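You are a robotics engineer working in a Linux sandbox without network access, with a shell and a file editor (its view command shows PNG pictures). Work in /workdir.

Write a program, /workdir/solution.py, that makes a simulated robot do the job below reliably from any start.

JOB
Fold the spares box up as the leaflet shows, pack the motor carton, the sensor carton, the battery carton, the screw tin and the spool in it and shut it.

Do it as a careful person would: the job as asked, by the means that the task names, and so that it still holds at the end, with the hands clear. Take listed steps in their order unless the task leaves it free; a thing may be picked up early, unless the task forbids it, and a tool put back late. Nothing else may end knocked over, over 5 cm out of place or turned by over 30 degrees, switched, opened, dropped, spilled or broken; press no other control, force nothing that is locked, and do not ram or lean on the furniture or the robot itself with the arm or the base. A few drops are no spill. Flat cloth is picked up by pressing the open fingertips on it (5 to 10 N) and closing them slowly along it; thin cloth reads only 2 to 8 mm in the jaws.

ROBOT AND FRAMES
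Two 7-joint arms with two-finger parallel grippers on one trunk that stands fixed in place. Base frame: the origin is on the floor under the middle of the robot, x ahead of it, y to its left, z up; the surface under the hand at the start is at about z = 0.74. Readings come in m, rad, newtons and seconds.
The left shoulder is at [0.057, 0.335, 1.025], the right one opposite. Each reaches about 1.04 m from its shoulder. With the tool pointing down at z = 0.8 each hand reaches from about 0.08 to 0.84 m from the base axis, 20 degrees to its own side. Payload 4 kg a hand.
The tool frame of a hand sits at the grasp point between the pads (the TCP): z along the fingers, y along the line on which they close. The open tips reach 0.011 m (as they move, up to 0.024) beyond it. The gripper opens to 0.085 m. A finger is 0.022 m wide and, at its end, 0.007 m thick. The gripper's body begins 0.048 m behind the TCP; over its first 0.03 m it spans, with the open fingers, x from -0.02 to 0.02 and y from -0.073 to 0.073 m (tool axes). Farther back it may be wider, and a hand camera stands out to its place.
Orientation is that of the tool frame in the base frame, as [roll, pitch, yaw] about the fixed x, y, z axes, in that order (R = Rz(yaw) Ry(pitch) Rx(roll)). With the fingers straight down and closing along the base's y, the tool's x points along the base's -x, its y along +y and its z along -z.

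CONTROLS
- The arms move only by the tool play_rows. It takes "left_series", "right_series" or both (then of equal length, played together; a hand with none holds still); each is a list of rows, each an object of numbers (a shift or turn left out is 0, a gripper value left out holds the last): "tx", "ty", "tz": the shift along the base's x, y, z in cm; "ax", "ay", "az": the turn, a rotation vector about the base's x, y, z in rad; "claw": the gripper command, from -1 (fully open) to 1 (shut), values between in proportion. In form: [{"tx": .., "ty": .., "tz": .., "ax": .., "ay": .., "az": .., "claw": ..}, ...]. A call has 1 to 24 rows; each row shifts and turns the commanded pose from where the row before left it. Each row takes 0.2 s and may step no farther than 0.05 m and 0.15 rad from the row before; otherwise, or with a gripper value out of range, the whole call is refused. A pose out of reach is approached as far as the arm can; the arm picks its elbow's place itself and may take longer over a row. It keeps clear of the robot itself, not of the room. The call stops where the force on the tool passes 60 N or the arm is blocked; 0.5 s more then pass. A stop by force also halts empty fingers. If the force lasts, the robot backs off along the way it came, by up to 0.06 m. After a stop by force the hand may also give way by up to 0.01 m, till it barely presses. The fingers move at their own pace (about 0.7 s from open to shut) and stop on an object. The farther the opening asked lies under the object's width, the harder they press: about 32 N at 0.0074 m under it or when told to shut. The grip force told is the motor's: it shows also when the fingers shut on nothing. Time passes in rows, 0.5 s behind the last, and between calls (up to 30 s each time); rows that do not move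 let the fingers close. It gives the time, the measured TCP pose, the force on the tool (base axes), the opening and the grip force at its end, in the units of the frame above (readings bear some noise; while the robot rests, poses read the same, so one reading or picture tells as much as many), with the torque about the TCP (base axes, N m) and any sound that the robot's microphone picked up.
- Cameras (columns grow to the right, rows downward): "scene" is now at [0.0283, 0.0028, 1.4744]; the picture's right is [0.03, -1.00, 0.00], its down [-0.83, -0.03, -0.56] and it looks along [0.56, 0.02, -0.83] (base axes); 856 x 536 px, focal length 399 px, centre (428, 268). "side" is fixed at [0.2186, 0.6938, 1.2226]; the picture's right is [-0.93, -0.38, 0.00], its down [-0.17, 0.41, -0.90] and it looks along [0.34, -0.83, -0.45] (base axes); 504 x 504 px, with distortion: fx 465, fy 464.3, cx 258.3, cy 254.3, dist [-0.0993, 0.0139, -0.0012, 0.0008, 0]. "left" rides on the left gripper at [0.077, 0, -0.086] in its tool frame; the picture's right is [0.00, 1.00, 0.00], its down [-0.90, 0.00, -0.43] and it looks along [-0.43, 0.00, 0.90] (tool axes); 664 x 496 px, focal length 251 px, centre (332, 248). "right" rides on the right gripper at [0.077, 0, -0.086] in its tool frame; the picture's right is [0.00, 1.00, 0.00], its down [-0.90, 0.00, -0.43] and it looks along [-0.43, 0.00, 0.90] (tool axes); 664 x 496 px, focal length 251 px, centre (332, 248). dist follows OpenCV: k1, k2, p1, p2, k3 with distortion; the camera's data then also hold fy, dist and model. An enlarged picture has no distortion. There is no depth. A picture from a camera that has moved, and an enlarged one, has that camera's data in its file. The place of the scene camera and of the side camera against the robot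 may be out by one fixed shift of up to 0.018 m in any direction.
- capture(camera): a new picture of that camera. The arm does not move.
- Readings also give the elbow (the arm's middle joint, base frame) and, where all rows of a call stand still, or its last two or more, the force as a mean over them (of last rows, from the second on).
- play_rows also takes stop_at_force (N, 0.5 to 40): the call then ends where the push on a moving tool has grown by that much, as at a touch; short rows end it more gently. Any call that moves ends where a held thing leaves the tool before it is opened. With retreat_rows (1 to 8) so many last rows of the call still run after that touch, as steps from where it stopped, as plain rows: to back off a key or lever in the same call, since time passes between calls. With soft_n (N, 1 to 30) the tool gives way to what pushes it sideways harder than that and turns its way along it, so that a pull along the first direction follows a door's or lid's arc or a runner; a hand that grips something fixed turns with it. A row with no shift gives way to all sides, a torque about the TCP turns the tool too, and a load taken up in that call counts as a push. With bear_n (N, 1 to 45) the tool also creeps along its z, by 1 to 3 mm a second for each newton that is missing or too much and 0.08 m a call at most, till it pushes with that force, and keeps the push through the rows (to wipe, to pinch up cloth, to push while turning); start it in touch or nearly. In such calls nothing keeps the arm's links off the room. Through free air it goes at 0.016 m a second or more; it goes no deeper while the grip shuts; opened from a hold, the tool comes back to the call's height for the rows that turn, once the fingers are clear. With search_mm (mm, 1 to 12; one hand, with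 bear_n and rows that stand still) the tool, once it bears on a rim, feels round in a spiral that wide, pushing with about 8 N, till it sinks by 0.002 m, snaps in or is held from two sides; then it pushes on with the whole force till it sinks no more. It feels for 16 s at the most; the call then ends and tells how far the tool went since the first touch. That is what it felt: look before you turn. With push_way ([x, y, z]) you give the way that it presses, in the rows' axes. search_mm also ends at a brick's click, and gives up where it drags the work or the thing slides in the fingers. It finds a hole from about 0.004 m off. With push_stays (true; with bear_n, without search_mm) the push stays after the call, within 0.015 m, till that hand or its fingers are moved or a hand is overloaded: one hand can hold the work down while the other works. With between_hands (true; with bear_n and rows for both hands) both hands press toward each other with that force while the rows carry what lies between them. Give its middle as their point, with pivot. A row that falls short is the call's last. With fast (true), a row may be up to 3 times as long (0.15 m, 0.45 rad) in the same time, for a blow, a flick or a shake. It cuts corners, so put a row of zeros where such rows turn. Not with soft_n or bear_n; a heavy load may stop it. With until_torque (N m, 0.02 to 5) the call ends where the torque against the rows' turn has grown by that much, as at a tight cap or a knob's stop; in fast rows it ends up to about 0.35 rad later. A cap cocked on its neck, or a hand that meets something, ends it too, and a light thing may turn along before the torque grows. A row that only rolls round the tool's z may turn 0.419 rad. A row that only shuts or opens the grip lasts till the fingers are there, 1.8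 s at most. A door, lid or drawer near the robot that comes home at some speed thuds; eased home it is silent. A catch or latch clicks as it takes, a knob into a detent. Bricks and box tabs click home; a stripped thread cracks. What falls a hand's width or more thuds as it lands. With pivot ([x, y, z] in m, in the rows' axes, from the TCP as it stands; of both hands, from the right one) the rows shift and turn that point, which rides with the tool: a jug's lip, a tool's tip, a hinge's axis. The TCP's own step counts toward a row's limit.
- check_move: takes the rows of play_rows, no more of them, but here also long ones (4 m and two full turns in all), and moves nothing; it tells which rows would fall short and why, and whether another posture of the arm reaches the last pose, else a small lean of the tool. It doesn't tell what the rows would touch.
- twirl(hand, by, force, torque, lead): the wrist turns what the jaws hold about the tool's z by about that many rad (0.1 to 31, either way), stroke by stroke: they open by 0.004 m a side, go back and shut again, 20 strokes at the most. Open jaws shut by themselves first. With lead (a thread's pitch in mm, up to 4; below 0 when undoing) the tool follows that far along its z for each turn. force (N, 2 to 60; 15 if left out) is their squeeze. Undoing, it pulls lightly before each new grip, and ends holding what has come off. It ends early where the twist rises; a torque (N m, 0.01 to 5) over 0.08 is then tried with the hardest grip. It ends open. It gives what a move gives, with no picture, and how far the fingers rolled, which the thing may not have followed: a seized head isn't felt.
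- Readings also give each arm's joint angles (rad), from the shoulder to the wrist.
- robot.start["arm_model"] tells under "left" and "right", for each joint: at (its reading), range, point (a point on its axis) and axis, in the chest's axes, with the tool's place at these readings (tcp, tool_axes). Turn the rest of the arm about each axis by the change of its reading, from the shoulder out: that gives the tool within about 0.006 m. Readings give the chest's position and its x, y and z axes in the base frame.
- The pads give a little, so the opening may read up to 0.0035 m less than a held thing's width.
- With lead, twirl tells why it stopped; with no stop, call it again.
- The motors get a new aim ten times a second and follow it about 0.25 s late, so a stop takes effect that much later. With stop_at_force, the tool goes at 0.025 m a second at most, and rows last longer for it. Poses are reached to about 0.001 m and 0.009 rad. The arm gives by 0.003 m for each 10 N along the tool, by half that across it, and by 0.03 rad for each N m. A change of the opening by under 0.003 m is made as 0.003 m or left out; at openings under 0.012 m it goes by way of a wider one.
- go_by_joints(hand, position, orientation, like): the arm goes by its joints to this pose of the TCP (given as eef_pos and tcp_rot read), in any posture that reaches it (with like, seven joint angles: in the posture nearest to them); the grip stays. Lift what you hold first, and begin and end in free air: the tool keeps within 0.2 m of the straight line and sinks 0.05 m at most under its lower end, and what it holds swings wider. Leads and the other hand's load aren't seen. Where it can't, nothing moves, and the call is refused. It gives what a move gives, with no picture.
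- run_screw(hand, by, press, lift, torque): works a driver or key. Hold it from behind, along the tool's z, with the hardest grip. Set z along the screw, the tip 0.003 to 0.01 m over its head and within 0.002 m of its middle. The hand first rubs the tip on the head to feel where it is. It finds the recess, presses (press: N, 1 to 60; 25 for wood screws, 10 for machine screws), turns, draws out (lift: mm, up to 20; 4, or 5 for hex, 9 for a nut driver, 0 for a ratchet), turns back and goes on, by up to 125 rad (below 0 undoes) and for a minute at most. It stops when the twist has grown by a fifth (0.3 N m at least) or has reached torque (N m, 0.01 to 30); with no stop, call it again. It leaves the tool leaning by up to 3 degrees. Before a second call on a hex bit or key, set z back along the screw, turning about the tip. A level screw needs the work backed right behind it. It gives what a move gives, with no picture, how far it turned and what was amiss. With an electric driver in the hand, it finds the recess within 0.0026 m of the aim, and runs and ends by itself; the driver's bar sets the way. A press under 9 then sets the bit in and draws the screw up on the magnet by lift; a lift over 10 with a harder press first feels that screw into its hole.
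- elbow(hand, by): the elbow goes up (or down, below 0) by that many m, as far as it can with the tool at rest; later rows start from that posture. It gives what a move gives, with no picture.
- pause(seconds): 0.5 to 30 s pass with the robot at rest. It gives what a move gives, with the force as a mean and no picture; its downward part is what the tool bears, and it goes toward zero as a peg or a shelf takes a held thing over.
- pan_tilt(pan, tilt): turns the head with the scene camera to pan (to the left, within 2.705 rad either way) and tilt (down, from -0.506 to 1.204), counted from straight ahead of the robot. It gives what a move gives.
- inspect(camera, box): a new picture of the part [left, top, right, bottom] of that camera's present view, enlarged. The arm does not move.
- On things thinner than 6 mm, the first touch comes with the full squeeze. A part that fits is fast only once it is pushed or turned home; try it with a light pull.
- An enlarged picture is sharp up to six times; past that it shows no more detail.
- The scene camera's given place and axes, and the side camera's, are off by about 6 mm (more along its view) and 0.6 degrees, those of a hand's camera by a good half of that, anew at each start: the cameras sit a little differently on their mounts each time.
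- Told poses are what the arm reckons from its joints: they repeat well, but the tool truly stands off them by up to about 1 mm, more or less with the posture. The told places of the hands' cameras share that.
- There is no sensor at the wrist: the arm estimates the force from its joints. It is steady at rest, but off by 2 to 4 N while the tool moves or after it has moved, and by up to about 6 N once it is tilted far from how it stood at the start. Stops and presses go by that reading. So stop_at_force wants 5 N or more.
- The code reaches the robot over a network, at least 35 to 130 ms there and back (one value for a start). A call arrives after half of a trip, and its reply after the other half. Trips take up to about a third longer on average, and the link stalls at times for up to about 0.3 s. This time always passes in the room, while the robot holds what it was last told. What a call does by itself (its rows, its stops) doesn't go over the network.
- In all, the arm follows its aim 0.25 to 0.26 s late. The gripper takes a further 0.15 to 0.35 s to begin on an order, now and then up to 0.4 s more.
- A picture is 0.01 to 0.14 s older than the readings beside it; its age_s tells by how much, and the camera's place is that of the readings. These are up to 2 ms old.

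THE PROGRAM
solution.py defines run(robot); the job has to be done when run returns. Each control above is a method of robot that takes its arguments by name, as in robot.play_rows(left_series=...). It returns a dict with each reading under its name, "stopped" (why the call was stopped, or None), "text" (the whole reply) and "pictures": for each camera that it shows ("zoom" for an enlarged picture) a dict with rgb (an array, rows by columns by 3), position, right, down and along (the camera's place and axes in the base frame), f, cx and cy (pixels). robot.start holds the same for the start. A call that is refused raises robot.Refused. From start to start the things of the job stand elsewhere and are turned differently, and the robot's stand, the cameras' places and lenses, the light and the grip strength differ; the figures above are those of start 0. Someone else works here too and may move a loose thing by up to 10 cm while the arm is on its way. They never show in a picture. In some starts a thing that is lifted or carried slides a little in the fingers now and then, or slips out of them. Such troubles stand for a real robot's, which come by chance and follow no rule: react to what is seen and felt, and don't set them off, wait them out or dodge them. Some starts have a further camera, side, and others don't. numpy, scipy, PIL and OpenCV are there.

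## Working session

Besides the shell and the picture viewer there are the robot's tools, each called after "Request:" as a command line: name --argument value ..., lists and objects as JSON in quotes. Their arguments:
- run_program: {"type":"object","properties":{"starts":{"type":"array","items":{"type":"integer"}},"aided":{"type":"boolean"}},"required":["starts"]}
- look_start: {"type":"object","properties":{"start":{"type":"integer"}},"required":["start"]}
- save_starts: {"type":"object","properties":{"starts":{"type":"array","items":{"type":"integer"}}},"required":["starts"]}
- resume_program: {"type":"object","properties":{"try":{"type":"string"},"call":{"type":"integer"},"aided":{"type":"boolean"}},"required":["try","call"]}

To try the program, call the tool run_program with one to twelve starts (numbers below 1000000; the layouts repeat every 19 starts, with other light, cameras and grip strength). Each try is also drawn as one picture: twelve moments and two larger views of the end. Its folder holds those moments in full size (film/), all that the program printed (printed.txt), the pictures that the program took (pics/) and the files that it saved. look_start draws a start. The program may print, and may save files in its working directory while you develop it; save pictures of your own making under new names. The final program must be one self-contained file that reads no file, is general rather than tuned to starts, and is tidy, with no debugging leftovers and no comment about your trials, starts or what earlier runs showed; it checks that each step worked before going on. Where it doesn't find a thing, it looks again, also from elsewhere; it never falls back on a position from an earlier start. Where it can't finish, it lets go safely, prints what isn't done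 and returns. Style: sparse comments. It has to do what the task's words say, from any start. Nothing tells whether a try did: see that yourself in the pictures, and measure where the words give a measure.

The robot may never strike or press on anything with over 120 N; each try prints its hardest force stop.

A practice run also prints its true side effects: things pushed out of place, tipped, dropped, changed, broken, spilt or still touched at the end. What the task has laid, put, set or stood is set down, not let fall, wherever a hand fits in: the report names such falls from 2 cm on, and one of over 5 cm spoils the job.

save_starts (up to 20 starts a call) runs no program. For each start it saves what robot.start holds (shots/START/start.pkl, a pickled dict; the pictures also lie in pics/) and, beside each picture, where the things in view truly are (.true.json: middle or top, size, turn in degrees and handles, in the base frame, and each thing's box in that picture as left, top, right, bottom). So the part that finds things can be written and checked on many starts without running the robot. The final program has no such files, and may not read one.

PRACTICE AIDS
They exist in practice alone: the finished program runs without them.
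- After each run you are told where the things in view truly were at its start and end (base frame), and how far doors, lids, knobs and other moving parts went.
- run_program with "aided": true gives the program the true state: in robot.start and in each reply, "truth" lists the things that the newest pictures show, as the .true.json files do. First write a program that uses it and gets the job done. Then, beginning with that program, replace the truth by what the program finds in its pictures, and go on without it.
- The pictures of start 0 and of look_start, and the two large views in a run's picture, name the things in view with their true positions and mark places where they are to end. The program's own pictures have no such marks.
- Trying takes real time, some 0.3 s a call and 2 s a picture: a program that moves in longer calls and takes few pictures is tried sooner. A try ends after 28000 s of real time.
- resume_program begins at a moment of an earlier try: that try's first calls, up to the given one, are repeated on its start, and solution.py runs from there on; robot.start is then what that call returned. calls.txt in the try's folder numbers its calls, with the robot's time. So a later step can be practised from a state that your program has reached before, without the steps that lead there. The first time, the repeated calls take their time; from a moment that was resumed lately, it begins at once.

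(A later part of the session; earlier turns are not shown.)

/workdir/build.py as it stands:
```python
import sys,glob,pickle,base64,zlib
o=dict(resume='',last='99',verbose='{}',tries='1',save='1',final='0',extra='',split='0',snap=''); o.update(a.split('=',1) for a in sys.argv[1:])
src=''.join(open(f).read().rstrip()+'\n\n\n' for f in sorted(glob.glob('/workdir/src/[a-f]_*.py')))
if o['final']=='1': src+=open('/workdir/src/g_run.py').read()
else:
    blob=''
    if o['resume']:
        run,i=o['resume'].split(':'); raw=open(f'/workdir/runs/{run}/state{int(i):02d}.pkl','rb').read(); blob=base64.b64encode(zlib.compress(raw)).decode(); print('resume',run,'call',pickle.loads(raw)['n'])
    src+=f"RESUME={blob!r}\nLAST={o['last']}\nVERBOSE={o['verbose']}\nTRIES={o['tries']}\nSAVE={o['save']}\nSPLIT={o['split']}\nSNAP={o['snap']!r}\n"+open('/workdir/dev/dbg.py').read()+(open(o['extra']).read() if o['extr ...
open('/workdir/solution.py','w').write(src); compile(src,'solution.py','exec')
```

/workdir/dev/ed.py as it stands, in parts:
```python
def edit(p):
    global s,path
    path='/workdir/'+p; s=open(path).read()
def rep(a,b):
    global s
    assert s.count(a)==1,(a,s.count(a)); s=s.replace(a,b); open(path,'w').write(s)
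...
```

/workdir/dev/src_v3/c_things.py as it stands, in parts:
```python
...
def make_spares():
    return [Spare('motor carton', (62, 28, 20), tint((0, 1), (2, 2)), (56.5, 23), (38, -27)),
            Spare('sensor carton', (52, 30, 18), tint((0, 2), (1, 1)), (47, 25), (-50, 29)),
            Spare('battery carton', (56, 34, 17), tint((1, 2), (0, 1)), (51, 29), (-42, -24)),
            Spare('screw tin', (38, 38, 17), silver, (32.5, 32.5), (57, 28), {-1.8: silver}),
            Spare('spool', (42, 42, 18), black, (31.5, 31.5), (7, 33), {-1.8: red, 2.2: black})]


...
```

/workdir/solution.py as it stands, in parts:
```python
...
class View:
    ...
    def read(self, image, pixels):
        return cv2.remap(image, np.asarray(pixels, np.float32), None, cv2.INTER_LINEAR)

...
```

```bash
cd /workdir && cat > /tmp/e4.py <<'E'
exec(open('/workdir/dev/ed.py').read())
edit('src/c_things.py')
rep("(38, -27)","(36, -27)"); rep("(-50, 29)","(-46, 29)"); rep("(-42, -24)","(-38, -24)"); rep("(57, 28)","(53, 27)"); rep("(7, 33)","(8, 39)")
rep("""'slot' is its place on the box's floor.\"\"\"""","""'slot' is its place in the box, clear of the lid's wings.\"\"\"""")
E
python3 /tmp/e4.py && python3 build.py final=1 && cp solution.py dev/final_v4.py && rm -rf dev/src_v4 && cp -r src dev/src_v4 && diff dev/final_v3.py solution.py | grep '^>' | cut -c1-140; awk 'length>120' solution.py | wc -l; python3 -m pyflakes solution.py 2>&1 | head -3
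```

```text
>     """A spare lies label up, unless it has fallen. 'slot' is its place in the box, clear of the lid's wings."""
>     return [Spare('motor carton', (62, 28, 20), tint((0, 1), (2, 2)), (56.5, 23), (36, -27)),
>             Spare('sensor carton', (52, 30, 18), tint((0, 2), (1, 1)), (47, 25), (-46, 29)),
>             Spare('battery carton', (56, 34, 17), tint((1, 2), (0, 1)), (51, 29), (-38, -24)),
>             Spare('screw tin', (38, 38, 17), silver, (32.5, 32.5), (53, 27), {-1.8: silver}),
>             Spare('spool', (42, 42, 18), black, (31.5, 31.5), (8, 39), {-1.8: red, 2.2: black})]
>     def press(self, force):
>         """Bears straight down. The arm strays outward under load, so the hand is drawn in by as much."""
>         shift = .2 * (force - self.reading('force')[2]) * unit((self.shoulder - self.aim.place) * [1, 1, 0])
>         self.go([self.shifted(shift * k) for k in (.4, .7, .9, 1, 1, 1, 1)],
>                 bear_n=force, push_stays=True, push_way=[0, 0, -1])
> 
>         if self.state[name] > least + 4:
>             return
>         L.go(L.route(self.pose(L, (-58, -74, 75), lean((aside, 2, 0), 33), 270, 0), 90), 48)
>         L.press(34)
>             L.press(light)
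>             L.press(hard)
>             if self.arms.clicks >= 2 or L.tips()[2] < WALL - 12:
>         self.unsure = {'front': (0, 95), 'top': (0, 95)}
>             locked = standing or self.arms.clicks >= 2
>             if locked:
>                 self.state.update({n: 89.3 for n in CREASES if n.startswith(('side', 'front'))}, top=89, inner=90)
>                 del self.unsure['top']
>         if not locked:
0
python3.13: No module named pyflakes
```

Request:
run_program --starts '[345,364,342,346,347,348,349,350,351,353,354,360]' --aided false

```text
start 345: the program ran to its end; ended at 925 s after 439 calls; force stops 0; side effects: none; picture: runs/080_start345/film.png
truly, at the start (base frame, m): spares box middle [0.55, 0.092, 0.741], turned -168.0 degrees; motor carton middle [0.756, 0.037, 0.75], turned 104.0 degrees; spares box inside top [0.55, 0.09, 0.743], turned -168.0 degrees; sensor carton middle [0.778, 0.203, 0.749], turned 153.0 degrees; battery carton middle [0.803, 0.263, 0.748], turned -177.0 degrees; screw tin middle [0.769, -0.21, 0.748], turned 179.0 degrees; spool middle [0.803, -0.042, 0.749], turned 91.0 degrees; spares box right lid wing middle [0.488, -0.125, 0.741], turned to 0.0 degrees (shut 90.0, open 0.0); spares box right back ear middle [0.458, -0.03, 0.741], turned to 0.0 degrees (shut 90.0, open 0.0); spares box inner wall middle [0.517, 0.244, 0.741], turned to 0.0 degrees (shut 90.0, open 0.0); spares box wall top middle [0.523, 0.217, 0.741], turned to -0.0 degrees (shut 90.0, open 0.0); spares box front wall middle [0.528, 0.191, 0.741], turned to -0.0 degrees (shut 90.0, open 0.0); spares box right front ear middle [0.415, 0.168, 0.741], turned to -0.0 degrees (shut 90.0, open 0.0); spares box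 lid middle [0.591, -0.1, 0.741], turned to 0.0 degrees (shut 90.0, open 0.0); spares box back wall middle [0.571, -0.007, 0.741], turned to -0.0 degrees (shut 90.0, open 0.0); lens fluid bottle middle [0.435, -0.308, 0.781], turned -90.0 degrees
truly, at the end (base frame, m): spares box middle [0.551, 0.107, 0.741], turned -178.0 degrees; motor carton middle [0.516, 0.133, 0.753], turned -179.0 degrees; spares box inside top [0.551, 0.106, 0.743], turned -178.0 degrees; sensor carton middle [0.598, 0.079, 0.752], turned 2.0 degrees; battery carton middle [0.59, 0.132, 0.751], turned -178.0 degrees; screw tin middle [0.497, 0.079, 0.751], turned -179.0 degrees; spool middle [0.543, 0.068, 0.752], turned 93.0 degrees; lens fluid bottle middle [0.435, -0.308, 0.781], turned -90.0 degrees; flux bottle middle [0.492, -0.308, 0.772], turned -90.0 degrees; cleaning caddy middle [0.52, -0.5, 0.754], turned -90.0 degrees; alcohol bottle middle [0.553, -0.308, 0.786], turned -90.0 degrees; glue remover bottle middle [0.615, -0.308, 0.777], turned -90.0 degrees; spares box right front ear middle [0.486, 0.179, 0.766], turned to 89.6 degrees (shut 90.0, open 0.0); spares box wall top middle [0.549, 0.181, 0.789], turned to 90.9 degrees (shut 90.0, open 0.0); spares box front wall middle [0.548, 0.184, 0.766], turned to 89.4 degrees (shut 90.0, open 0.0); contact cleaner bottle middle [0.675, -0.308, 0.79], turned -90.0 degrees
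truly, parts that move: spares box right lid wing turns from 90 (shut) to 0 (open) degrees: 0 at the start, 0 to 163.8 on the way, 97.9 at the end; spares box right back ear turns from 90 (shut) to 0 (open) degrees: 0 at the start, -19.5 to 148 on the way, 89.4 at the end; spares box inner wall turns from 90 (shut) to 0 (open) degrees: 0 at the start, 0 to 122.3 on the way, 88.2 at the end; spares box wall top turns from 90 (shut) to 0 (open) degrees: -0 at the start, -0 to 95.1 on the way, 90.9 at the end; spares box front wall turns from 90 (shut) to 0 (open) degrees: -0 at the start, -0 to 91.4 on the way, 89.4 at the end; spares box right front ear turns from 90 (shut) to 0 (open) degrees: -0 at the start, -19.5 to 148.4 on the way, 89.6 at the end; spares box lid turns from 90 (shut) to 0 (open) degrees: 0 at the start, -0.7 to 92.4 on the way, 92.4 at the end; spares box back wall turns from 90 (shut) to 0 (open) degrees: -0 at the start, -0 to 90.5 on the way, 87.4 at the end

start 364: the program ran to its end; ended at 945 s after 446 calls; force stops 0; side effects: none; picture: runs/080_start364/film.png
truly, at the start (base frame, m): spares box middle [0.55, 0.092, 0.741], turned -168.0 degrees; motor carton middle [0.756, 0.037, 0.75], turned 104.0 degrees; spares box inside top [0.55, 0.09, 0.743], turned -168.0 degrees; sensor carton middle [0.778, 0.203, 0.749], turned 153.0 degrees; battery carton middle [0.803, 0.263, 0.748], turned -177.0 degrees; screw tin middle [0.769, -0.21, 0.748], turned 179.0 degrees; spool middle [0.803, -0.042, 0.749], turned 91.0 degrees; spares box wall top middle [0.523, 0.217, 0.741], turned to -0.0 degrees (shut 90.0, open 0.0); spares box front wall middle [0.528, 0.191, 0.741], turned to -0.0 degrees (shut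 90.0, open 0.0); spares box inner wall middle [0.517, 0.244, 0.741], turned to 0.0 degrees (shut 90.0, open 0.0); spares box right front ear middle [0.415, 0.168, 0.741], turned to -0.0 degrees (shut 90.0, open 0.0); spares box left front ear middle [0.641, 0.216, 0.741], turned to -0.0 degrees (shut 90.0, open 0.0); spares box right lid wing middle [0.488, -0.125, 0.741], turned to 0.0 degrees (shut 90.0, open 0.0); spares box right side middle [0.436, 0.068, 0.741], turned to 0.0 degrees (shut 90.0, open 0.0); spares box right back ear middle [0.458, -0.03, 0.741], turned to 0.0 degrees (shut 90.0, open 0.0); spares box left side middle [0.663, 0.116, 0.741], turned to 0.0 degrees (shut 90.0, open 0.0)
truly, at the end (base frame, m): spares box middle [0.538, 0.121, 0.741], turned 179.0 degrees; motor carton middle [0.504, 0.147, 0.753], turned 180.0 degrees; spares box inside top [0.538, 0.12, 0.743], turned 179.0 degrees; sensor carton middle [0.584, 0.092, 0.752], turned -1.0 degrees; battery carton middle [0.578, 0.145, 0.751], turned 179.0 degrees; screw tin middle [0.485, 0.095, 0.751], turned 178.0 degrees; spool middle [0.529, 0.082, 0.752], turned 89.0 degrees; lens fluid bottle middle [0.435, -0.308, 0.781], turned -90.0 degrees; flux bottle middle [0.492, -0.308, 0.772], turned -90.0 degrees; cleaning caddy middle [0.52, -0.5, 0.754], turned -90.0 degrees; alcohol bottle middle [0.553, -0.308, 0.786], turned -90.0 degrees; glue remover bottle middle [0.615, -0.308, 0.777], turned -90.0 degrees; spares box right front ear middle [0.477, 0.196, 0.766], turned to 89.6 degrees (shut 90.0, open 0.0); spares box wall top middle [0.539, 0.195, 0.79], turned to 88.7 degrees (shut 90.0, open 0.0); spares box front wall middle [0.539, 0.198, 0.766], turned to 89.4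 degrees (shut 90.0, open 0.0); spares box inner wall middle [0.539, 0.191, 0.766], turned to 90.4 degrees (shut 90.0, open 0.0)
truly, parts that move: spares box wall top turns from 90 (shut) to 0 (open) degrees: -0 at the start, -0 to 92.6 on the way, 88.7 at the end; spares box front wall turns from 90 (shut) to 0 (open) degrees: -0 at the start, -0 to 91.6 on the way, 89.4 at the end; spares box inner wall turns from 90 (shut) to 0 (open) degrees: 0 at the start, 0 to 123.2 on the way, 90.4 at the end; spares box right front ear turns from 90 (shut) to 0 (open) degrees: -0 at the start, -21.2 to 148.9 on the way, 89.6 at the end; spares box left front ear turns from 90 (shut) to 0 (open) degrees: -0 at the start, -9.7 to 146.9 on the way, 89.6 at the end; spares box right lid wing turns from 90 (shut) to 0 (open) degrees: 0 at the start, 0 to 166.3 on the way, 99.4 at the end; spares box right side turns from 90 (shut) to 0 (open) degrees: 0 at the start, 0 to 143.7 on the way, 89.4 at the end; spares box right back ear turns from 90 (shut) to 0 (open) degrees: 0 at the start, -21.2 to 147.1 on the way, 89.4 at the end
pack the spool: the spool is not in the fingers

start 342: the program ran to its end; ended at 952 s after 461 calls; force stops 0; side effects: none; picture: runs/080_start342/film.png
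truly, at the start (base frame, m): spares box middle [0.458, 0.015, 0.741], turned 162.0 degrees; motor carton middle [0.679, 0.111, 0.75], turned -84.0 degrees; spares box inside top [0.457, 0.014, 0.743], turned 162.0 degrees; sensor carton middle [0.651, 0.208, 0.749], turned -56.0 degrees; battery carton middle [0.687, -0.002, 0.748], turned -51.0 degrees; screw tin middle [0.704, -0.092, 0.748], turned 114.0 degrees; spool middle [0.623, -0.15, 0.749], turned 150.0 degrees; spares box left lid wing middle [0.495, -0.207, 0.741], turned to 0.0 degrees (shut 90.0, open 0.0); spares box left back ear middle [0.536, -0.116, 0.741], turned to 0.0 degrees (shut 90.0, open 0.0); contact cleaner bottle middle [0.575, -0.358, 0.79], turned -90.0 degrees; glue remover bottle middle [0.515, -0.358, 0.777], turned -90.0 degrees; alcohol bottle middle [0.453, -0.358, 0.786], turned -90.0 degrees; spares box lid middle [0.396, -0.171, 0.741], turned to 0.0 degrees (shut 90.0, open 0.0); spares box back wall middle [0.426, -0.08, 0.741], turned to -0.0 degrees (shut 90.0, open 0.0); spares box lid flap middle [0.368, -0.257, 0.741], turned to 0.0 degrees (shut 90.0, open 0.0); flux bottle middle [0.392, -0.358, 0.772], turned -90.0 degrees
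truly, at the end (base frame, m): spares box middle [0.446, 0.052, 0.741], turned 180.0 degrees; motor carton middle [0.414, 0.08, 0.753], turned 180.0 degrees; spares box inside top [0.446, 0.051, 0.743], turned 180.0 degrees; sensor carton middle [0.492, 0.024, 0.752], turned 179.0 degrees; battery carton middle [0.484, 0.076, 0.751], turned 180.0 degrees; screw tin middle [0.392, 0.026, 0.751], turned 114.0 degrees; spool middle [0.672, -0.163, 0.749], turned 146.0 degrees; alcohol bottle middle [0.453, -0.358, 0.786], turned -90.0 degrees; flux bottle middle [0.392, -0.358, 0.772], turned -90.0 degrees; lens fluid bottle middle [0.335, -0.358, 0.781], turned -90.0 degrees; glue remover bottle middle [0.515, -0.358, 0.777], turned -90.0 degrees; cleaning caddy middle [0.42, -0.55, 0.754], turned -90.0 degrees; spares box lid flap middle [0.445, -0.171, 0.881], turned to 58.7 degrees (shut 90.0, open 0.0); contact cleaner bottle middle [0.575, -0.358, 0.79], turned -90.0 degrees; main controller module middle [0.575, 0.547, 0.746], turned -90.0 degrees; blue cloth middle [0.608, -0.549, 0.75], its own corners [[0.546, -0.411, 0.741], [0.546, -0.697, 0.741], [0.689, -0.688, 0.741], [0.66, -0.397, 0.743]], 45% lying open
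truly, parts that move: spares box left lid wing turns from 90 (shut) to 0 (open) degrees: 0 at the start, 0 to 169.7 on the way, 101.5 at the end; spares box left back ear turns from 90 (shut) to 0 (open) degrees: 0 at the start, -13.6 to 146.2 on the way, 85.8 at the end; spares box lid turns from 90 (shut) to 0 (open) degrees: 0 at the start, -0.7 to 2.4 on the way, -0.7 at the end; spares box back wall turns from 90 (shut) to 0 (open) degrees: -0 at the start, -0.1 to 90.5 on the way, 39.4 at the end; spares box lid flap turns from 90 (shut) to 0 (open) degrees: 0 at the start, 0 to 100.8 on the way, 58.7 at the end; spares box right side turns from 90 (shut) to 0 (open) degrees: 0 at the start, 0 to 143.8 on the way, 89.5 at the end; spares box right back ear turns from 90 (shut) to 0 (open) degrees: 0 at the start, -21.5 to 148.3 on the way, 86.9 at the end; spares box right front ear turns from 90 (shut) to 0 (open) degrees: -0 at the start, -21.6 to 149.1 on the way, 89.6 at the end
pack the spool: the spool is not in the fingers
pack the spool: the spool is not in the fingers
pack the spool: the spool is not in the fingers
pack the spool: the spool is not in the fingers
pack the spool: the spool is not in the fingers
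not done: pack the spool, check the contents, shut the lid

start 346: the program ran to its end; ended at 935 s after 457 calls; force stops 0; side effects: none; picture: runs/080_start346/film.png
truly, at the start (base frame, m): spares box middle [0.456, 0.058, 0.741], turned 157.0 degrees; motor carton middle [0.654, 0.188, 0.75], turned -143.0 degrees; spares box inside top [0.455, 0.057, 0.743], turned 157.0 degrees; sensor carton middle [0.571, 0.232, 0.749], turned -31.0 degrees; battery carton middle [0.647, 0.064, 0.748], turned 14.0 degrees; screw tin middle [0.593, -0.129, 0.748], turned 22.0 degrees; spool middle [0.565, -0.299, 0.749], turned 84.0 degrees; spares box left lid wing middle [0.476, -0.166, 0.741], turned to 0.0 degrees (shut 90.0, open 0.0); spares box wall top middle [0.505, 0.176, 0.741], turned to 0.0 degrees (shut 90.0, open 0.0); spares box inner wall middle [0.515, 0.201, 0.741], turned to 0.0 degrees (shut 90.0, open 0.0); spares box front wall middle [0.494, 0.151, 0.741], turned to -0.0 degrees (shut 90.0, open 0.0); spares box left back ear middle [0.524, -0.079, 0.741], turned to 0.0 degrees (shut 90.0, open 0.0); spares box left front ear middle [0.602, 0.108, 0.741], turned to -0.0 degrees (shut 90.0, open 0.0); spares box lid middle [0.38, -0.123, 0.741], turned to 0.0 degrees (shut 90.0, open 0.0); spares box right front ear middle [0.388, 0.197, 0.741], turned to -0.0 degrees (shut 90.0, open 0.0); spares box back wall middle [0.417, -0.035, 0.741], turned to -0.0 degrees (shut 90.0, open 0.0)
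truly, at the end (base frame, m): spares box middle [0.431, 0.026, 0.741], turned -179.0 degrees; motor carton middle [0.395, 0.052, 0.753], turned -179.0 degrees; spares box inside top [0.431, 0.024, 0.743], turned -179.0 degrees; sensor carton middle [0.479, -0.002, 0.752], turned -179.0 degrees; battery carton middle [0.471, 0.052, 0.751], turned 1.0 degrees; screw tin middle [0.378, -0.002, 0.751], turned 82.0 degrees; spool middle [0.424, -0.013, 0.752], turned 84.0 degrees; alcohol bottle middle [0.403, -0.408, 0.786], turned -90.0 degrees; glue remover bottle middle [0.465, -0.408, 0.777], turned -90.0 degrees; flux bottle middle [0.342, -0.408, 0.772], turned -90.0 degrees; contact cleaner bottle middle [0.525, -0.408, 0.79], turned -90.0 degrees; lens fluid bottle middle [0.285, -0.408, 0.781], turned -90.0 degrees; main controller module middle [0.525, 0.497, 0.746], turned -90.0 degrees; cleaning caddy middle [0.37, -0.6, 0.754], turned -90.0 degrees; motor driver module middle [0.587, 0.51, 0.75], turned -90.0 degrees; blue cloth middle [0.558, -0.599, 0.75], its own corners [[0.496, -0.461, 0.741], [0.496, -0.747, 0.741], [0.639, -0.738, 0.741], [0.61, -0.447, 0.743]], 45% lying open
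truly, parts that move: spares box left lid wing turns from 90 (shut) to 0 (open) degrees: 0 at the start, 0 to 164.5 on the way, 98.2 at the end; spares box wall top turns from 90 (shut) to 0 (open) degrees: 0 at the start, 0 to 94.1 on the way, 90 at the end; spares box inner wall turns from 90 (shut) to 0 (open) degrees: 0 at the start, 0 to 124.1 on the way, 89.2 at the end; spares box front wall turns from 90 (shut) to 0 (open) degrees: -0 at the start, -0.1 to 91.5 on the way, 89.4 at the end; spares box left back ear turns from 90 (shut) to 0 (open) degrees: 0 at the start, -12.2 to 150 on the way, 89.4 at the end; spares box left front ear turns from 90 (shut) to 0 (open) degrees: -0 at the start, -12.2 to 146.7 on the way, 89.6 at the end; spares box lid turns from 90 (shut) to 0 (open) degrees: 0 at the start, -0.6 to 92.6 on the way, 92.6 at the end; spares box right front ear turns from 90 (shut) to 0 (open) degrees: -0 at the start, -23 to 148.8 on the way, 89.6 at the end

start 347: the program ran to its end; ended at 984 s after 496 calls; force stops 0; side effects: none; picture: runs/080_start347/film.png
truly, at the start (base frame, m): spares box middle [0.385, 0.132, 0.741], turned -171.0 degrees; motor carton middle [0.58, 0.267, 0.75], turned 94.0 degrees; spares box inside top [0.385, 0.13, 0.743], turned -171.0 degrees; sensor carton middle [0.632, 0.085, 0.749], turned 19.0 degrees; battery carton middle [0.603, -0.121, 0.748], turned -153.0 degrees; screw tin middle [0.608, -0.055, 0.748], turned -101.0 degrees; spool middle [0.622, 0.011, 0.749], turned 171.0 degrees; spares box left front ear middle [0.483, 0.251, 0.741], turned to -0.0 degrees (shut 90.0, open 0.0); spares box left side middle [0.499, 0.15, 0.741], turned to 0.0 degrees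 (shut 90.0, open 0.0); spares box front wall middle [0.369, 0.231, 0.741], turned to -0.0 degrees (shut 90.0, open 0.0); spares box wall top middle [0.364, 0.258, 0.741], turned to -0.0 degrees (shut 90.0, open 0.0); contact cleaner bottle middle [0.525, -0.308, 0.79], turned -90.0 degrees; spares box left lid wing middle [0.521, -0.048, 0.741], turned to 0.0 degrees (shut 90.0, open 0.0); spares box inner wall middle [0.36, 0.285, 0.741], turned to 0.0 degrees (shut 90.0, open 0.0); spares box lid flap middle [0.431, -0.152, 0.741], turned to 0.0 degrees (shut 90.0, open 0.0); glue remover bottle middle [0.465, -0.308, 0.777], turned -90.0 degrees
truly, at the end (base frame, m): spares box middle [0.437, 0.128, 0.741], turned -178.0 degrees; motor carton middle [0.4, 0.152, 0.753], turned 2.0 degrees; spares box inside top [0.437, 0.126, 0.743], turned -178.0 degrees; sensor carton middle [0.484, 0.099, 0.752], turned 3.0 degrees; battery carton middle [0.475, 0.152, 0.751], turned 2.0 degrees; screw tin middle [0.386, 0.098, 0.751], turned -33.0 degrees; spool middle [0.431, 0.088, 0.752], turned -157.0 degrees; alcohol bottle middle [0.403, -0.308, 0.786], turned -90.0 degrees; glue remover bottle middle [0.465, -0.308, 0.777], turned -90.0 degrees; cleaning caddy middle [0.37, -0.5, 0.754], turned -90.0 degrees; flux bottle middle [0.342, -0.308, 0.772], turned -90.0 degrees; contact cleaner bottle middle [0.525, -0.308, 0.79], turned -90.0 degrees; lens fluid bottle middle [0.285, -0.308, 0.781], turned -90.0 degrees; blue cloth middle [0.559, -0.499, 0.75], its own corners [[0.497, -0.361, 0.741], [0.496, -0.647, 0.741], [0.639, -0.638, 0.741], [0.61, -0.347, 0.743]], 45% lying open; spares box wall top middle [0.434, 0.201, 0.79], turned to 88.3 degrees (shut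 90.0, open 0.0); spares box front wall middle [0.434, 0.204, 0.766], turned to 89.4 degrees (shut 90.0, open 0.0)
truly, parts that move: spares box left front ear turns from 90 (shut) to 0 (open) degrees: -0 at the start, -14.9 to 147.6 on the way, 89.6 at the end; spares box left side turns from 90 (shut) to 0 (open) degrees: 0 at the start, 0 to 141.7 on the way, 89.4 at the end; spares box front wall turns from 90 (shut) to 0 (open) degrees: -0 at the start, -0.1 to 90.9 on the way, 89.4 at the end; spares box wall top turns from 90 (shut) to 0 (open) degrees: -0 at the start, -0 to 92.3 on the way, 88.3 at the end; spares box left lid wing turns from 90 (shut) to 0 (open) degrees: 0 at the start, 0 to 164.8 on the way, 98.4 at the end; spares box inner wall turns from 90 (shut) to 0 (open) degrees: 0 at the start, 0 to 123.9 on the way, 90.9 at the end; spares box lid flap turns from 90 (shut) to 0 (open) degrees: 0 at the start, 0 to 106.8 on the way, 86.4 at the end; spares box right side turns from 90 (shut) to 0 (open) degrees: 0 at the start, 0 to 145 on the way, 89.4 at the end
make room: stopped in row 8 (right hand): the held thing left the tool; the commanded pose is now the measured one
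make room: stopped in row 4 (right hand): the held thing left the tool; the commanded pose is now the measured one
make room: stopped in row 19 (right hand): the held thing left the tool; the commanded pose is now the measured one

start 348: the program ran to its end; ended at 980 s after 470 calls; force stops 0; side effects: none; picture: runs/080_start348/film.png
truly, at the start (base frame, m): spares box middle [0.462, 0.166, 0.741], turned 155.0 degrees; motor carton middle [0.696, 0.207, 0.75], turned -146.0 degrees; spares box inside top [0.461, 0.165, 0.743], turned 155.0 degrees; sensor carton middle [0.651, 0.087, 0.749], turned 83.0 degrees; battery carton middle [0.651, 0.005, 0.748], turned 98.0 degrees; screw tin middle [0.709, 0.028, 0.748], turned -99.0 degrees; spool middle [0.639, -0.131, 0.749], turned 13.0 degrees; spares box left lid wing middle [0.472, -0.059, 0.741], turned to 0.0 degrees (shut 90.0, open 0.0); spares box front wall middle [0.505, 0.258, 0.741], turned to -0.0 degrees (shut 90.0, open 0.0); spares box wall top middle [0.517, 0.282, 0.741], turned to -0.0 degrees (shut 90.0, open 0.0); spares box right front ear middle [0.401, 0.308, 0.741], turned to -0.0 degrees (shut 90.0, open 0.0); spares box lid middle [0.378, -0.011, 0.741], turned to -0.0 degrees (shut 90.0, open 0.0); alcohol bottle middle [0.453, -0.258, 0.786], turned -90.0 degrees; spares box inner wall middle [0.528, 0.307, 0.741], turned to -0.0 degrees (shut 90.0, open 0.0); spares box lid flap middle [0.34, -0.093, 0.741], turned to 0.0 degrees (shut 90.0, open 0.0); spares box left back ear middle [0.524, 0.027, 0.741], turned to 0.0 degrees (shut 90.0, open 0.0)
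truly, at the end (base frame, m): spares box middle [0.444, 0.178, 0.741], turned 179.0 degrees; motor carton middle [0.409, 0.205, 0.753], turned 179.0 degrees; spares box inside top [0.444, 0.176, 0.743], turned 179.0 degrees; sensor carton middle [0.491, 0.147, 0.752], turned -1.0 degrees; battery carton middle [0.485, 0.201, 0.751], turned 179.0 degrees; screw tin middle [0.391, 0.15, 0.751], turned -103.0 degrees; spool middle [0.437, 0.138, 0.752], turned 11.0 degrees; cleaning caddy middle [0.42, -0.45, 0.754], turned -90.0 degrees; spares box wall top middle [0.445, 0.252, 0.79], turned to 90.6 degrees (shut 90.0, open 0.0); alcohol bottle middle [0.453, -0.258, 0.786], turned -90.0 degrees; flux bottle middle [0.392, -0.258, 0.772], turned -90.0 degrees; lens fluid bottle middle [0.335, -0.258, 0.781], turned -90.0 degrees; spares box right front ear middle [0.383, 0.252, 0.766], turned to 89.6 degrees (shut 90.0, open 0.0); spares box front wall middle [0.445, 0.255, 0.766], turned to 89.4 degrees (shut 90.0, open 0.0); spares box lid flap middle [0.445, 0.243, 0.771], turned to 87.3 degrees (shut 90.0, open 0.0); spares box inner wall middle [0.445, 0.248, 0.766], turned to 88.6 degrees (shut 90.0, open 0.0)
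truly, parts that move: spares box left lid wing turns from 90 (shut) to 0 (open) degrees: 0 at the start, 0 to 167.3 on the way, 100 at the end; spares box front wall turns from 90 (shut) to 0 (open) degrees: -0 at the start, -0.1 to 91.6 on the way, 89.4 at the end; spares box wall top turns from 90 (shut) to 0 (open) degrees: -0 at the start, -0 to 95 on the way, 90.6 at the end; spares box right front ear turns from 90 (shut) to 0 (open) degrees: -0 at the start, -25.2 to 148.5 on the way, 89.6 at the end; spares box lid turns from 90 (shut) to 0 (open) degrees: -0 at the start, -0.7 to 92.2 on the way, 92.2 at the end; spares box inner wall turns from 90 (shut) to 0 (open) degrees: -0 at the start, -0 to 123.4 on the way, 88.6 at the end; spares box lid flap turns from 90 (shut) to 0 (open) degrees: 0 at the start, 0 to 108.8 on the way, 87.3 at the end; spares box left back ear turns from 90 (shut) to 0 (open) degrees: 0 at the start, -11 to 146.9 on the way, 89.4 at the end
pack the motor carton: stopped in row 4 (left hand): the held thing left the tool; the commanded pose is now the measured one
pack the screw tin: stopped in row 3 (left hand): the held thing left the tool; the commanded pose is now the measured one

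start 349: the program ran to its end; ended at 996 s after 482 calls; force stops 0; side effects: none; picture: runs/080_start349/film.png
truly, at the start (base frame, m): spares box middle [0.45, 0.057, 0.741], turned -6.0 degrees; motor carton middle [0.677, 0.179, 0.75], turned -5.0 degrees; spares box inside top [0.45, 0.059, 0.743], turned -6.0 degrees; sensor carton middle [0.756, 0.062, 0.749], turned -44.0 degrees; battery carton middle [0.755, 0.192, 0.748], turned -159.0 degrees; screw tin middle [0.678, -0.095, 0.748], turned 50.0 degrees; spool middle [0.602, -0.22, 0.749], turned -152.0 degrees; spares box lid middle [0.469, 0.253, 0.741], turned to -0.0 degrees (shut 90.0, open 0.0); spares box right lid wing middle [0.575, 0.245, 0.741], turned to 0.0 degrees (shut 90.0, open 0.0); spares box back wall middle [0.46, 0.158, 0.741], turned to -0.0 degrees (shut 90.0, open 0.0); spares box lid flap middle [0.479, 0.343, 0.741], turned to -0.0 degrees (shut 90.0, open 0.0); spares box left lid wing middle [0.365, 0.266, 0.741], turned to 0.0 degrees (shut 90.0, open 0.0); spares box right back ear middle [0.575, 0.146, 0.741], turned to 0.0 degrees (shut 90.0, open 0.0); spares box left back ear middle [0.345, 0.169, 0.741], turned to 0.0 degrees (shut 90.0, open 0.0); spares box right side middle [0.565, 0.046, 0.741], turned to -0.0 degrees (shut 90.0, open 0.0); spares box inner wall middle [0.434, -0.097, 0.741], turned to 0.0 degrees (shut 90.0, open 0.0)
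truly, at the end (base frame, m): spares box middle [0.501, -0.006, 0.741], turned -2.0 degrees; motor carton middle [0.463, -0.032, 0.753], turned -1.0 degrees; spares box inside top [0.501, -0.004, 0.743], turned -2.0 degrees; sensor carton middle [0.546, 0.024, 0.752], turned -2.0 degrees; battery carton middle [0.538, -0.032, 0.751], turned 179.0 degrees; screw tin middle [0.45, 0.024, 0.751], turned 51.0 degrees; spool middle [0.494, 0.034, 0.752], turned -153.0 degrees; lens fluid bottle middle [0.385, -0.408, 0.781], turned -90.0 degrees; flux bottle middle [0.442, -0.408, 0.772], turned -90.0 degrees; alcohol bottle middle [0.503, -0.408, 0.786], turned -90.0 degrees; glue remover bottle middle [0.565, -0.408, 0.777], turned -90.0 degrees; contact cleaner bottle middle [0.625, -0.408, 0.79], turned -90.0 degrees; cleaning caddy middle [0.47, -0.6, 0.754], turned -90.0 degrees; main controller module middle [0.625, 0.497, 0.746], turned -90.0 degrees; motor driver module middle [0.687, 0.51, 0.75], turned -90.0 degrees; blue cloth middle [0.658, -0.599, 0.75], its own corners [[0.596, -0.461, 0.741], [0.596, -0.747, 0.741], [0.739, -0.738, 0.741], [0.71, -0.447, 0.743]], 45% lying open
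truly, parts that move: spares box lid turns from 90 (shut) to 0 (open) degrees: -0 at the start, -0.7 to 92.4 on the way, 92.4 at the end; spares box right lid wing turns from 90 (shut) to 0 (open) degrees: 0 at the start, 0 to 168.6 on the way, 100.8 at the end; spares box back wall turns from 90 (shut) to 0 (open) degrees: -0 at the start, -0.1 to 90.5 on the way, 87.4 at the end; spares box lid flap turns from 90 (shut) to 0 (open) degrees: -0 at the start, -0 to 107.1 on the way, 87.2 at the end; spares box left lid wing turns from 90 (shut) to 0 (open) degrees: 0 at the start, 0 to 168 on the way, 100.4 at the end; spares box right back ear turns from 90 (shut) to 0 (open) degrees: 0 at the start, -12.6 to 146.9 on the way, 89.4 at the end; spares box left back ear turns from 90 (shut) to 0 (open) degrees: 0 at the start, -14.4 to 149.1 on the way, 89.4 at the end; spares box right side turns from 90 (shut) to 0 (open) degrees: -0 at the start, -0 to 140.5 on the way, 89.7 at the end
fold the near side wall: the side+ rests at 61 degrees

start 350: the program ran to its end; ended at 877 s after 433 calls; force stops 0; side effects: none; picture: runs/080_start350/film.png
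truly, at the start (base frame, m): spares box middle [0.449, -0.02, 0.741], turned -175.0 degrees; motor carton middle [0.63, 0.137, 0.75], turned 104.0 degrees; spares box inside top [0.449, -0.021, 0.743], turned -175.0 degrees; sensor carton middle [0.701, 0.12, 0.749], turned 98.0 degrees; battery carton middle [0.721, 0.0, 0.748], turned -137.0 degrees; screw tin middle [0.724, -0.15, 0.748], turned 96.0 degrees; spool middle [0.65, -0.246, 0.749], turned -31.0 degrees; spares box lid middle [0.465, -0.215, 0.741], turned to 0.0 degrees (shut 90.0, open 0.0); spares box left lid wing middle [0.57, -0.21, 0.741], turned to 0.0 degrees (shut 90.0, open 0.0); spares box lid flap middle [0.473, -0.306, 0.741], turned to 0.0 degrees (shut 90.0, open 0.0); spares box back wall middle [0.457, -0.12, 0.741], turned to -0.0 degrees (shut 90.0, open 0.0); spares box left back ear middle [0.572, -0.11, 0.741], turned to 0.0 degrees (shut 90.0, open 0.0); spares box right lid wing middle [0.361, -0.227, 0.741], turned to 0.0 degrees (shut 90.0, open 0.0); alcohol bottle middle [0.453, -0.408, 0.786], turned -90.0 degrees; glue remover bottle middle [0.515, -0.408, 0.777], turned -90.0 degrees; contact cleaner bottle middle [0.575, -0.408, 0.79], turned -90.0 degrees
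truly, at the end (base frame, m): spares box middle [0.457, 0.032, 0.741], turned -177.0 degrees; motor carton middle [0.42, 0.057, 0.753], turned 3.0 degrees; spares box inside top [0.457, 0.031, 0.743], turned -177.0 degrees; sensor carton middle [0.506, 0.005, 0.752], turned 2.0 degrees; battery carton middle [0.495, 0.057, 0.751], turned -176.0 degrees; screw tin middle [0.407, 0.002, 0.751], turned 99.0 degrees; spool middle [0.453, -0.008, 0.752], turned -30.0 degrees; alcohol bottle middle [0.453, -0.408, 0.786], turned -90.0 degrees; flux bottle middle [0.392, -0.408, 0.772], turned -90.0 degrees; lens fluid bottle middle [0.335, -0.408, 0.781], turned -90.0 degrees; glue remover bottle middle [0.515, -0.408, 0.777], turned -90.0 degrees; contact cleaner bottle middle [0.575, -0.408, 0.79], turned -90.0 degrees; cleaning caddy middle [0.42, -0.6, 0.754], turned -90.0 degrees; main controller module middle [0.575, 0.497, 0.746], turned -90.0 degrees; motor driver module middle [0.637, 0.51, 0.75], turned -90.0 degrees; blue cloth middle [0.609, -0.599, 0.75], its own corners [[0.547, -0.461, 0.741], [0.546, -0.747, 0.741], [0.689, -0.738, 0.741], [0.66, -0.447, 0.743]], 45% lying open
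truly, parts that move: spares box lid turns from 90 (shut) to 0 (open) degrees: 0 at the start, -0.7 to 92.9 on the way, 92.9 at the end; spares box left lid wing turns from 90 (shut) to 0 (open) degrees: 0 at the start, 0 to 167.4 on the way, 100 at the end; spares box lid flap turns from 90 (shut) to 0 (open) degrees: 0 at the start, 0 to 105.9 on the way, 86.7 at the end; spares box back wall turns from 90 (shut) to 0 (open) degrees: -0 at the start, -0.1 to 90.5 on the way, 87.4 at the end; spares box left back ear turns from 90 (shut) to 0 (open) degrees: 0 at the start, -11.1 to 150.4 on the way, 89.4 at the end; spares box right lid wing turns from 90 (shut) to 0 (open) degrees: 0 at the start, 0 to 168 on the way, 100.5 at the end; spares box right front ear turns from 90 (shut) to 0 (open) degrees: -0 at the start, -23.2 to 147.5 on the way, 89.6 at the end; spares box right side turns from 90 (shut) to 0 (open) degrees: 0 at the start, 0 to 144.4 on the way, 89.7 at the end

start 351: the program ran to its end; ended at 914 s after 447 calls; force stops 0; side effects: none; picture: runs/080_start351/film.png
truly, at the start (base frame, m): spares box middle [0.44, -0.064, 0.741], turned -163.0 degrees; motor carton middle [0.709, 0.141, 0.75], turned 155.0 degrees; spares box inside top [0.441, -0.065, 0.743], turned -163.0 degrees; sensor carton middle [0.661, -0.013, 0.749], turned -153.0 degrees; battery carton middle [0.591, 0.09, 0.748], turned 91.0 degrees; screw tin middle [0.691, -0.127, 0.748], turned -35.0 degrees; spool middle [0.672, -0.346, 0.749], turned 116.0 degrees; spares box lid middle [0.499, -0.251, 0.741], turned to 0.0 degrees (shut 90.0, open 0.0); spares box back wall middle [0.47, -0.16, 0.741], turned to -0.0 degrees (shut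 90.0, open 0.0); spares box left lid wing middle [0.6, -0.222, 0.741], turned to 0.0 degrees (shut 90.0, open 0.0); spares box left back ear middle [0.58, -0.125, 0.741], turned to 0.0 degrees (shut 90.0, open 0.0); spares box right lid wing middle [0.399, -0.285, 0.741], turned to 0.0 degrees (shut 90.0, open 0.0); spares box lid flap middle [0.526, -0.338, 0.741], turned to 0.0 degrees (shut 90.0, open 0.0); spares box left front ear middle [0.52, 0.069, 0.741], turned to -0.0 degrees (shut 90.0, open 0.0); spares box right back ear middle [0.36, -0.194, 0.741], turned to 0.0 degrees (shut 90.0, open 0.0); spares box inner wall middle [0.394, 0.084, 0.741], turned to 0.0 degrees (shut 90.0, open 0.0)
truly, at the end (base frame, m): spares box middle [0.451, 0.072, 0.741], turned -177.0 degrees; motor carton middle [0.414, 0.097, 0.753], turned 3.0 degrees; spares box inside top [0.451, 0.071, 0.743], turned -177.0 degrees; sensor carton middle [0.501, 0.045, 0.752], turned -177.0 degrees; battery carton middle [0.488, 0.098, 0.751], turned 3.0 degrees; screw tin middle [0.4, 0.042, 0.751], turned -32.0 degrees; spool middle [0.447, 0.032, 0.752], turned 120.0 degrees; alcohol bottle middle [0.453, -0.458, 0.786], turned -90.0 degrees; flux bottle middle [0.392, -0.458, 0.772], turned -90.0 degrees; lens fluid bottle middle [0.335, -0.458, 0.781], turned -90.0 degrees; glue remover bottle middle [0.515, -0.458, 0.777], turned -90.0 degrees; contact cleaner bottle middle [0.575, -0.458, 0.79], turned -90.0 degrees; main controller module middle [0.575, 0.447, 0.746], turned -90.0 degrees; cleaning caddy middle [0.42, -0.65, 0.754], turned -90.0 degrees; motor driver module middle [0.637, 0.46, 0.75], turned -90.0 degrees; spares box wall top middle [0.447, 0.146, 0.79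], turned to 89.1 degrees (shut 90.0, open 0.0)
truly, parts that move: spares box lid turns from 90 (shut) to 0 (open) degrees: 0 at the start, -0.7 to 91.2 on the way, 91.2 at the end; spares box back wall turns from 90 (shut) to 0 (open) degrees: -0 at the start, -0.1 to 90.5 on the way, 87.3 at the end; spares box left lid wing turns from 90 (shut) to 0 (open) degrees: 0 at the start, 0 to 164.6 on the way, 98.2 at the end; spares box left back ear turns from 90 (shut) to 0 (open) degrees: 0 at the start, -11.3 to 148 on the way, 89.4 at the end; spares box right lid wing turns from 90 (shut) to 0 (open) degrees: 0 at the start, 0 to 168.9 on the way, 101 at the end; spares box lid flap turns from 90 (shut) to 0 (open) degrees: 0 at the start, 0 to 108.2 on the way, 88.1 at the end; spares box left front ear turns from 90 (shut) to 0 (open) degrees: -0 at the start, -11.3 to 147.7 on the way, 89.6 at the end; spares box right back ear turns from 90 (shut) to 0 (open) degrees: 0 at the start, -21.3 to 147.6 on the way, 89.4 at the end

start 353: the program ran to its end; ended at 944 s after 464 calls; force stops 0; side effects: none; picture: runs/080_start353/film.png
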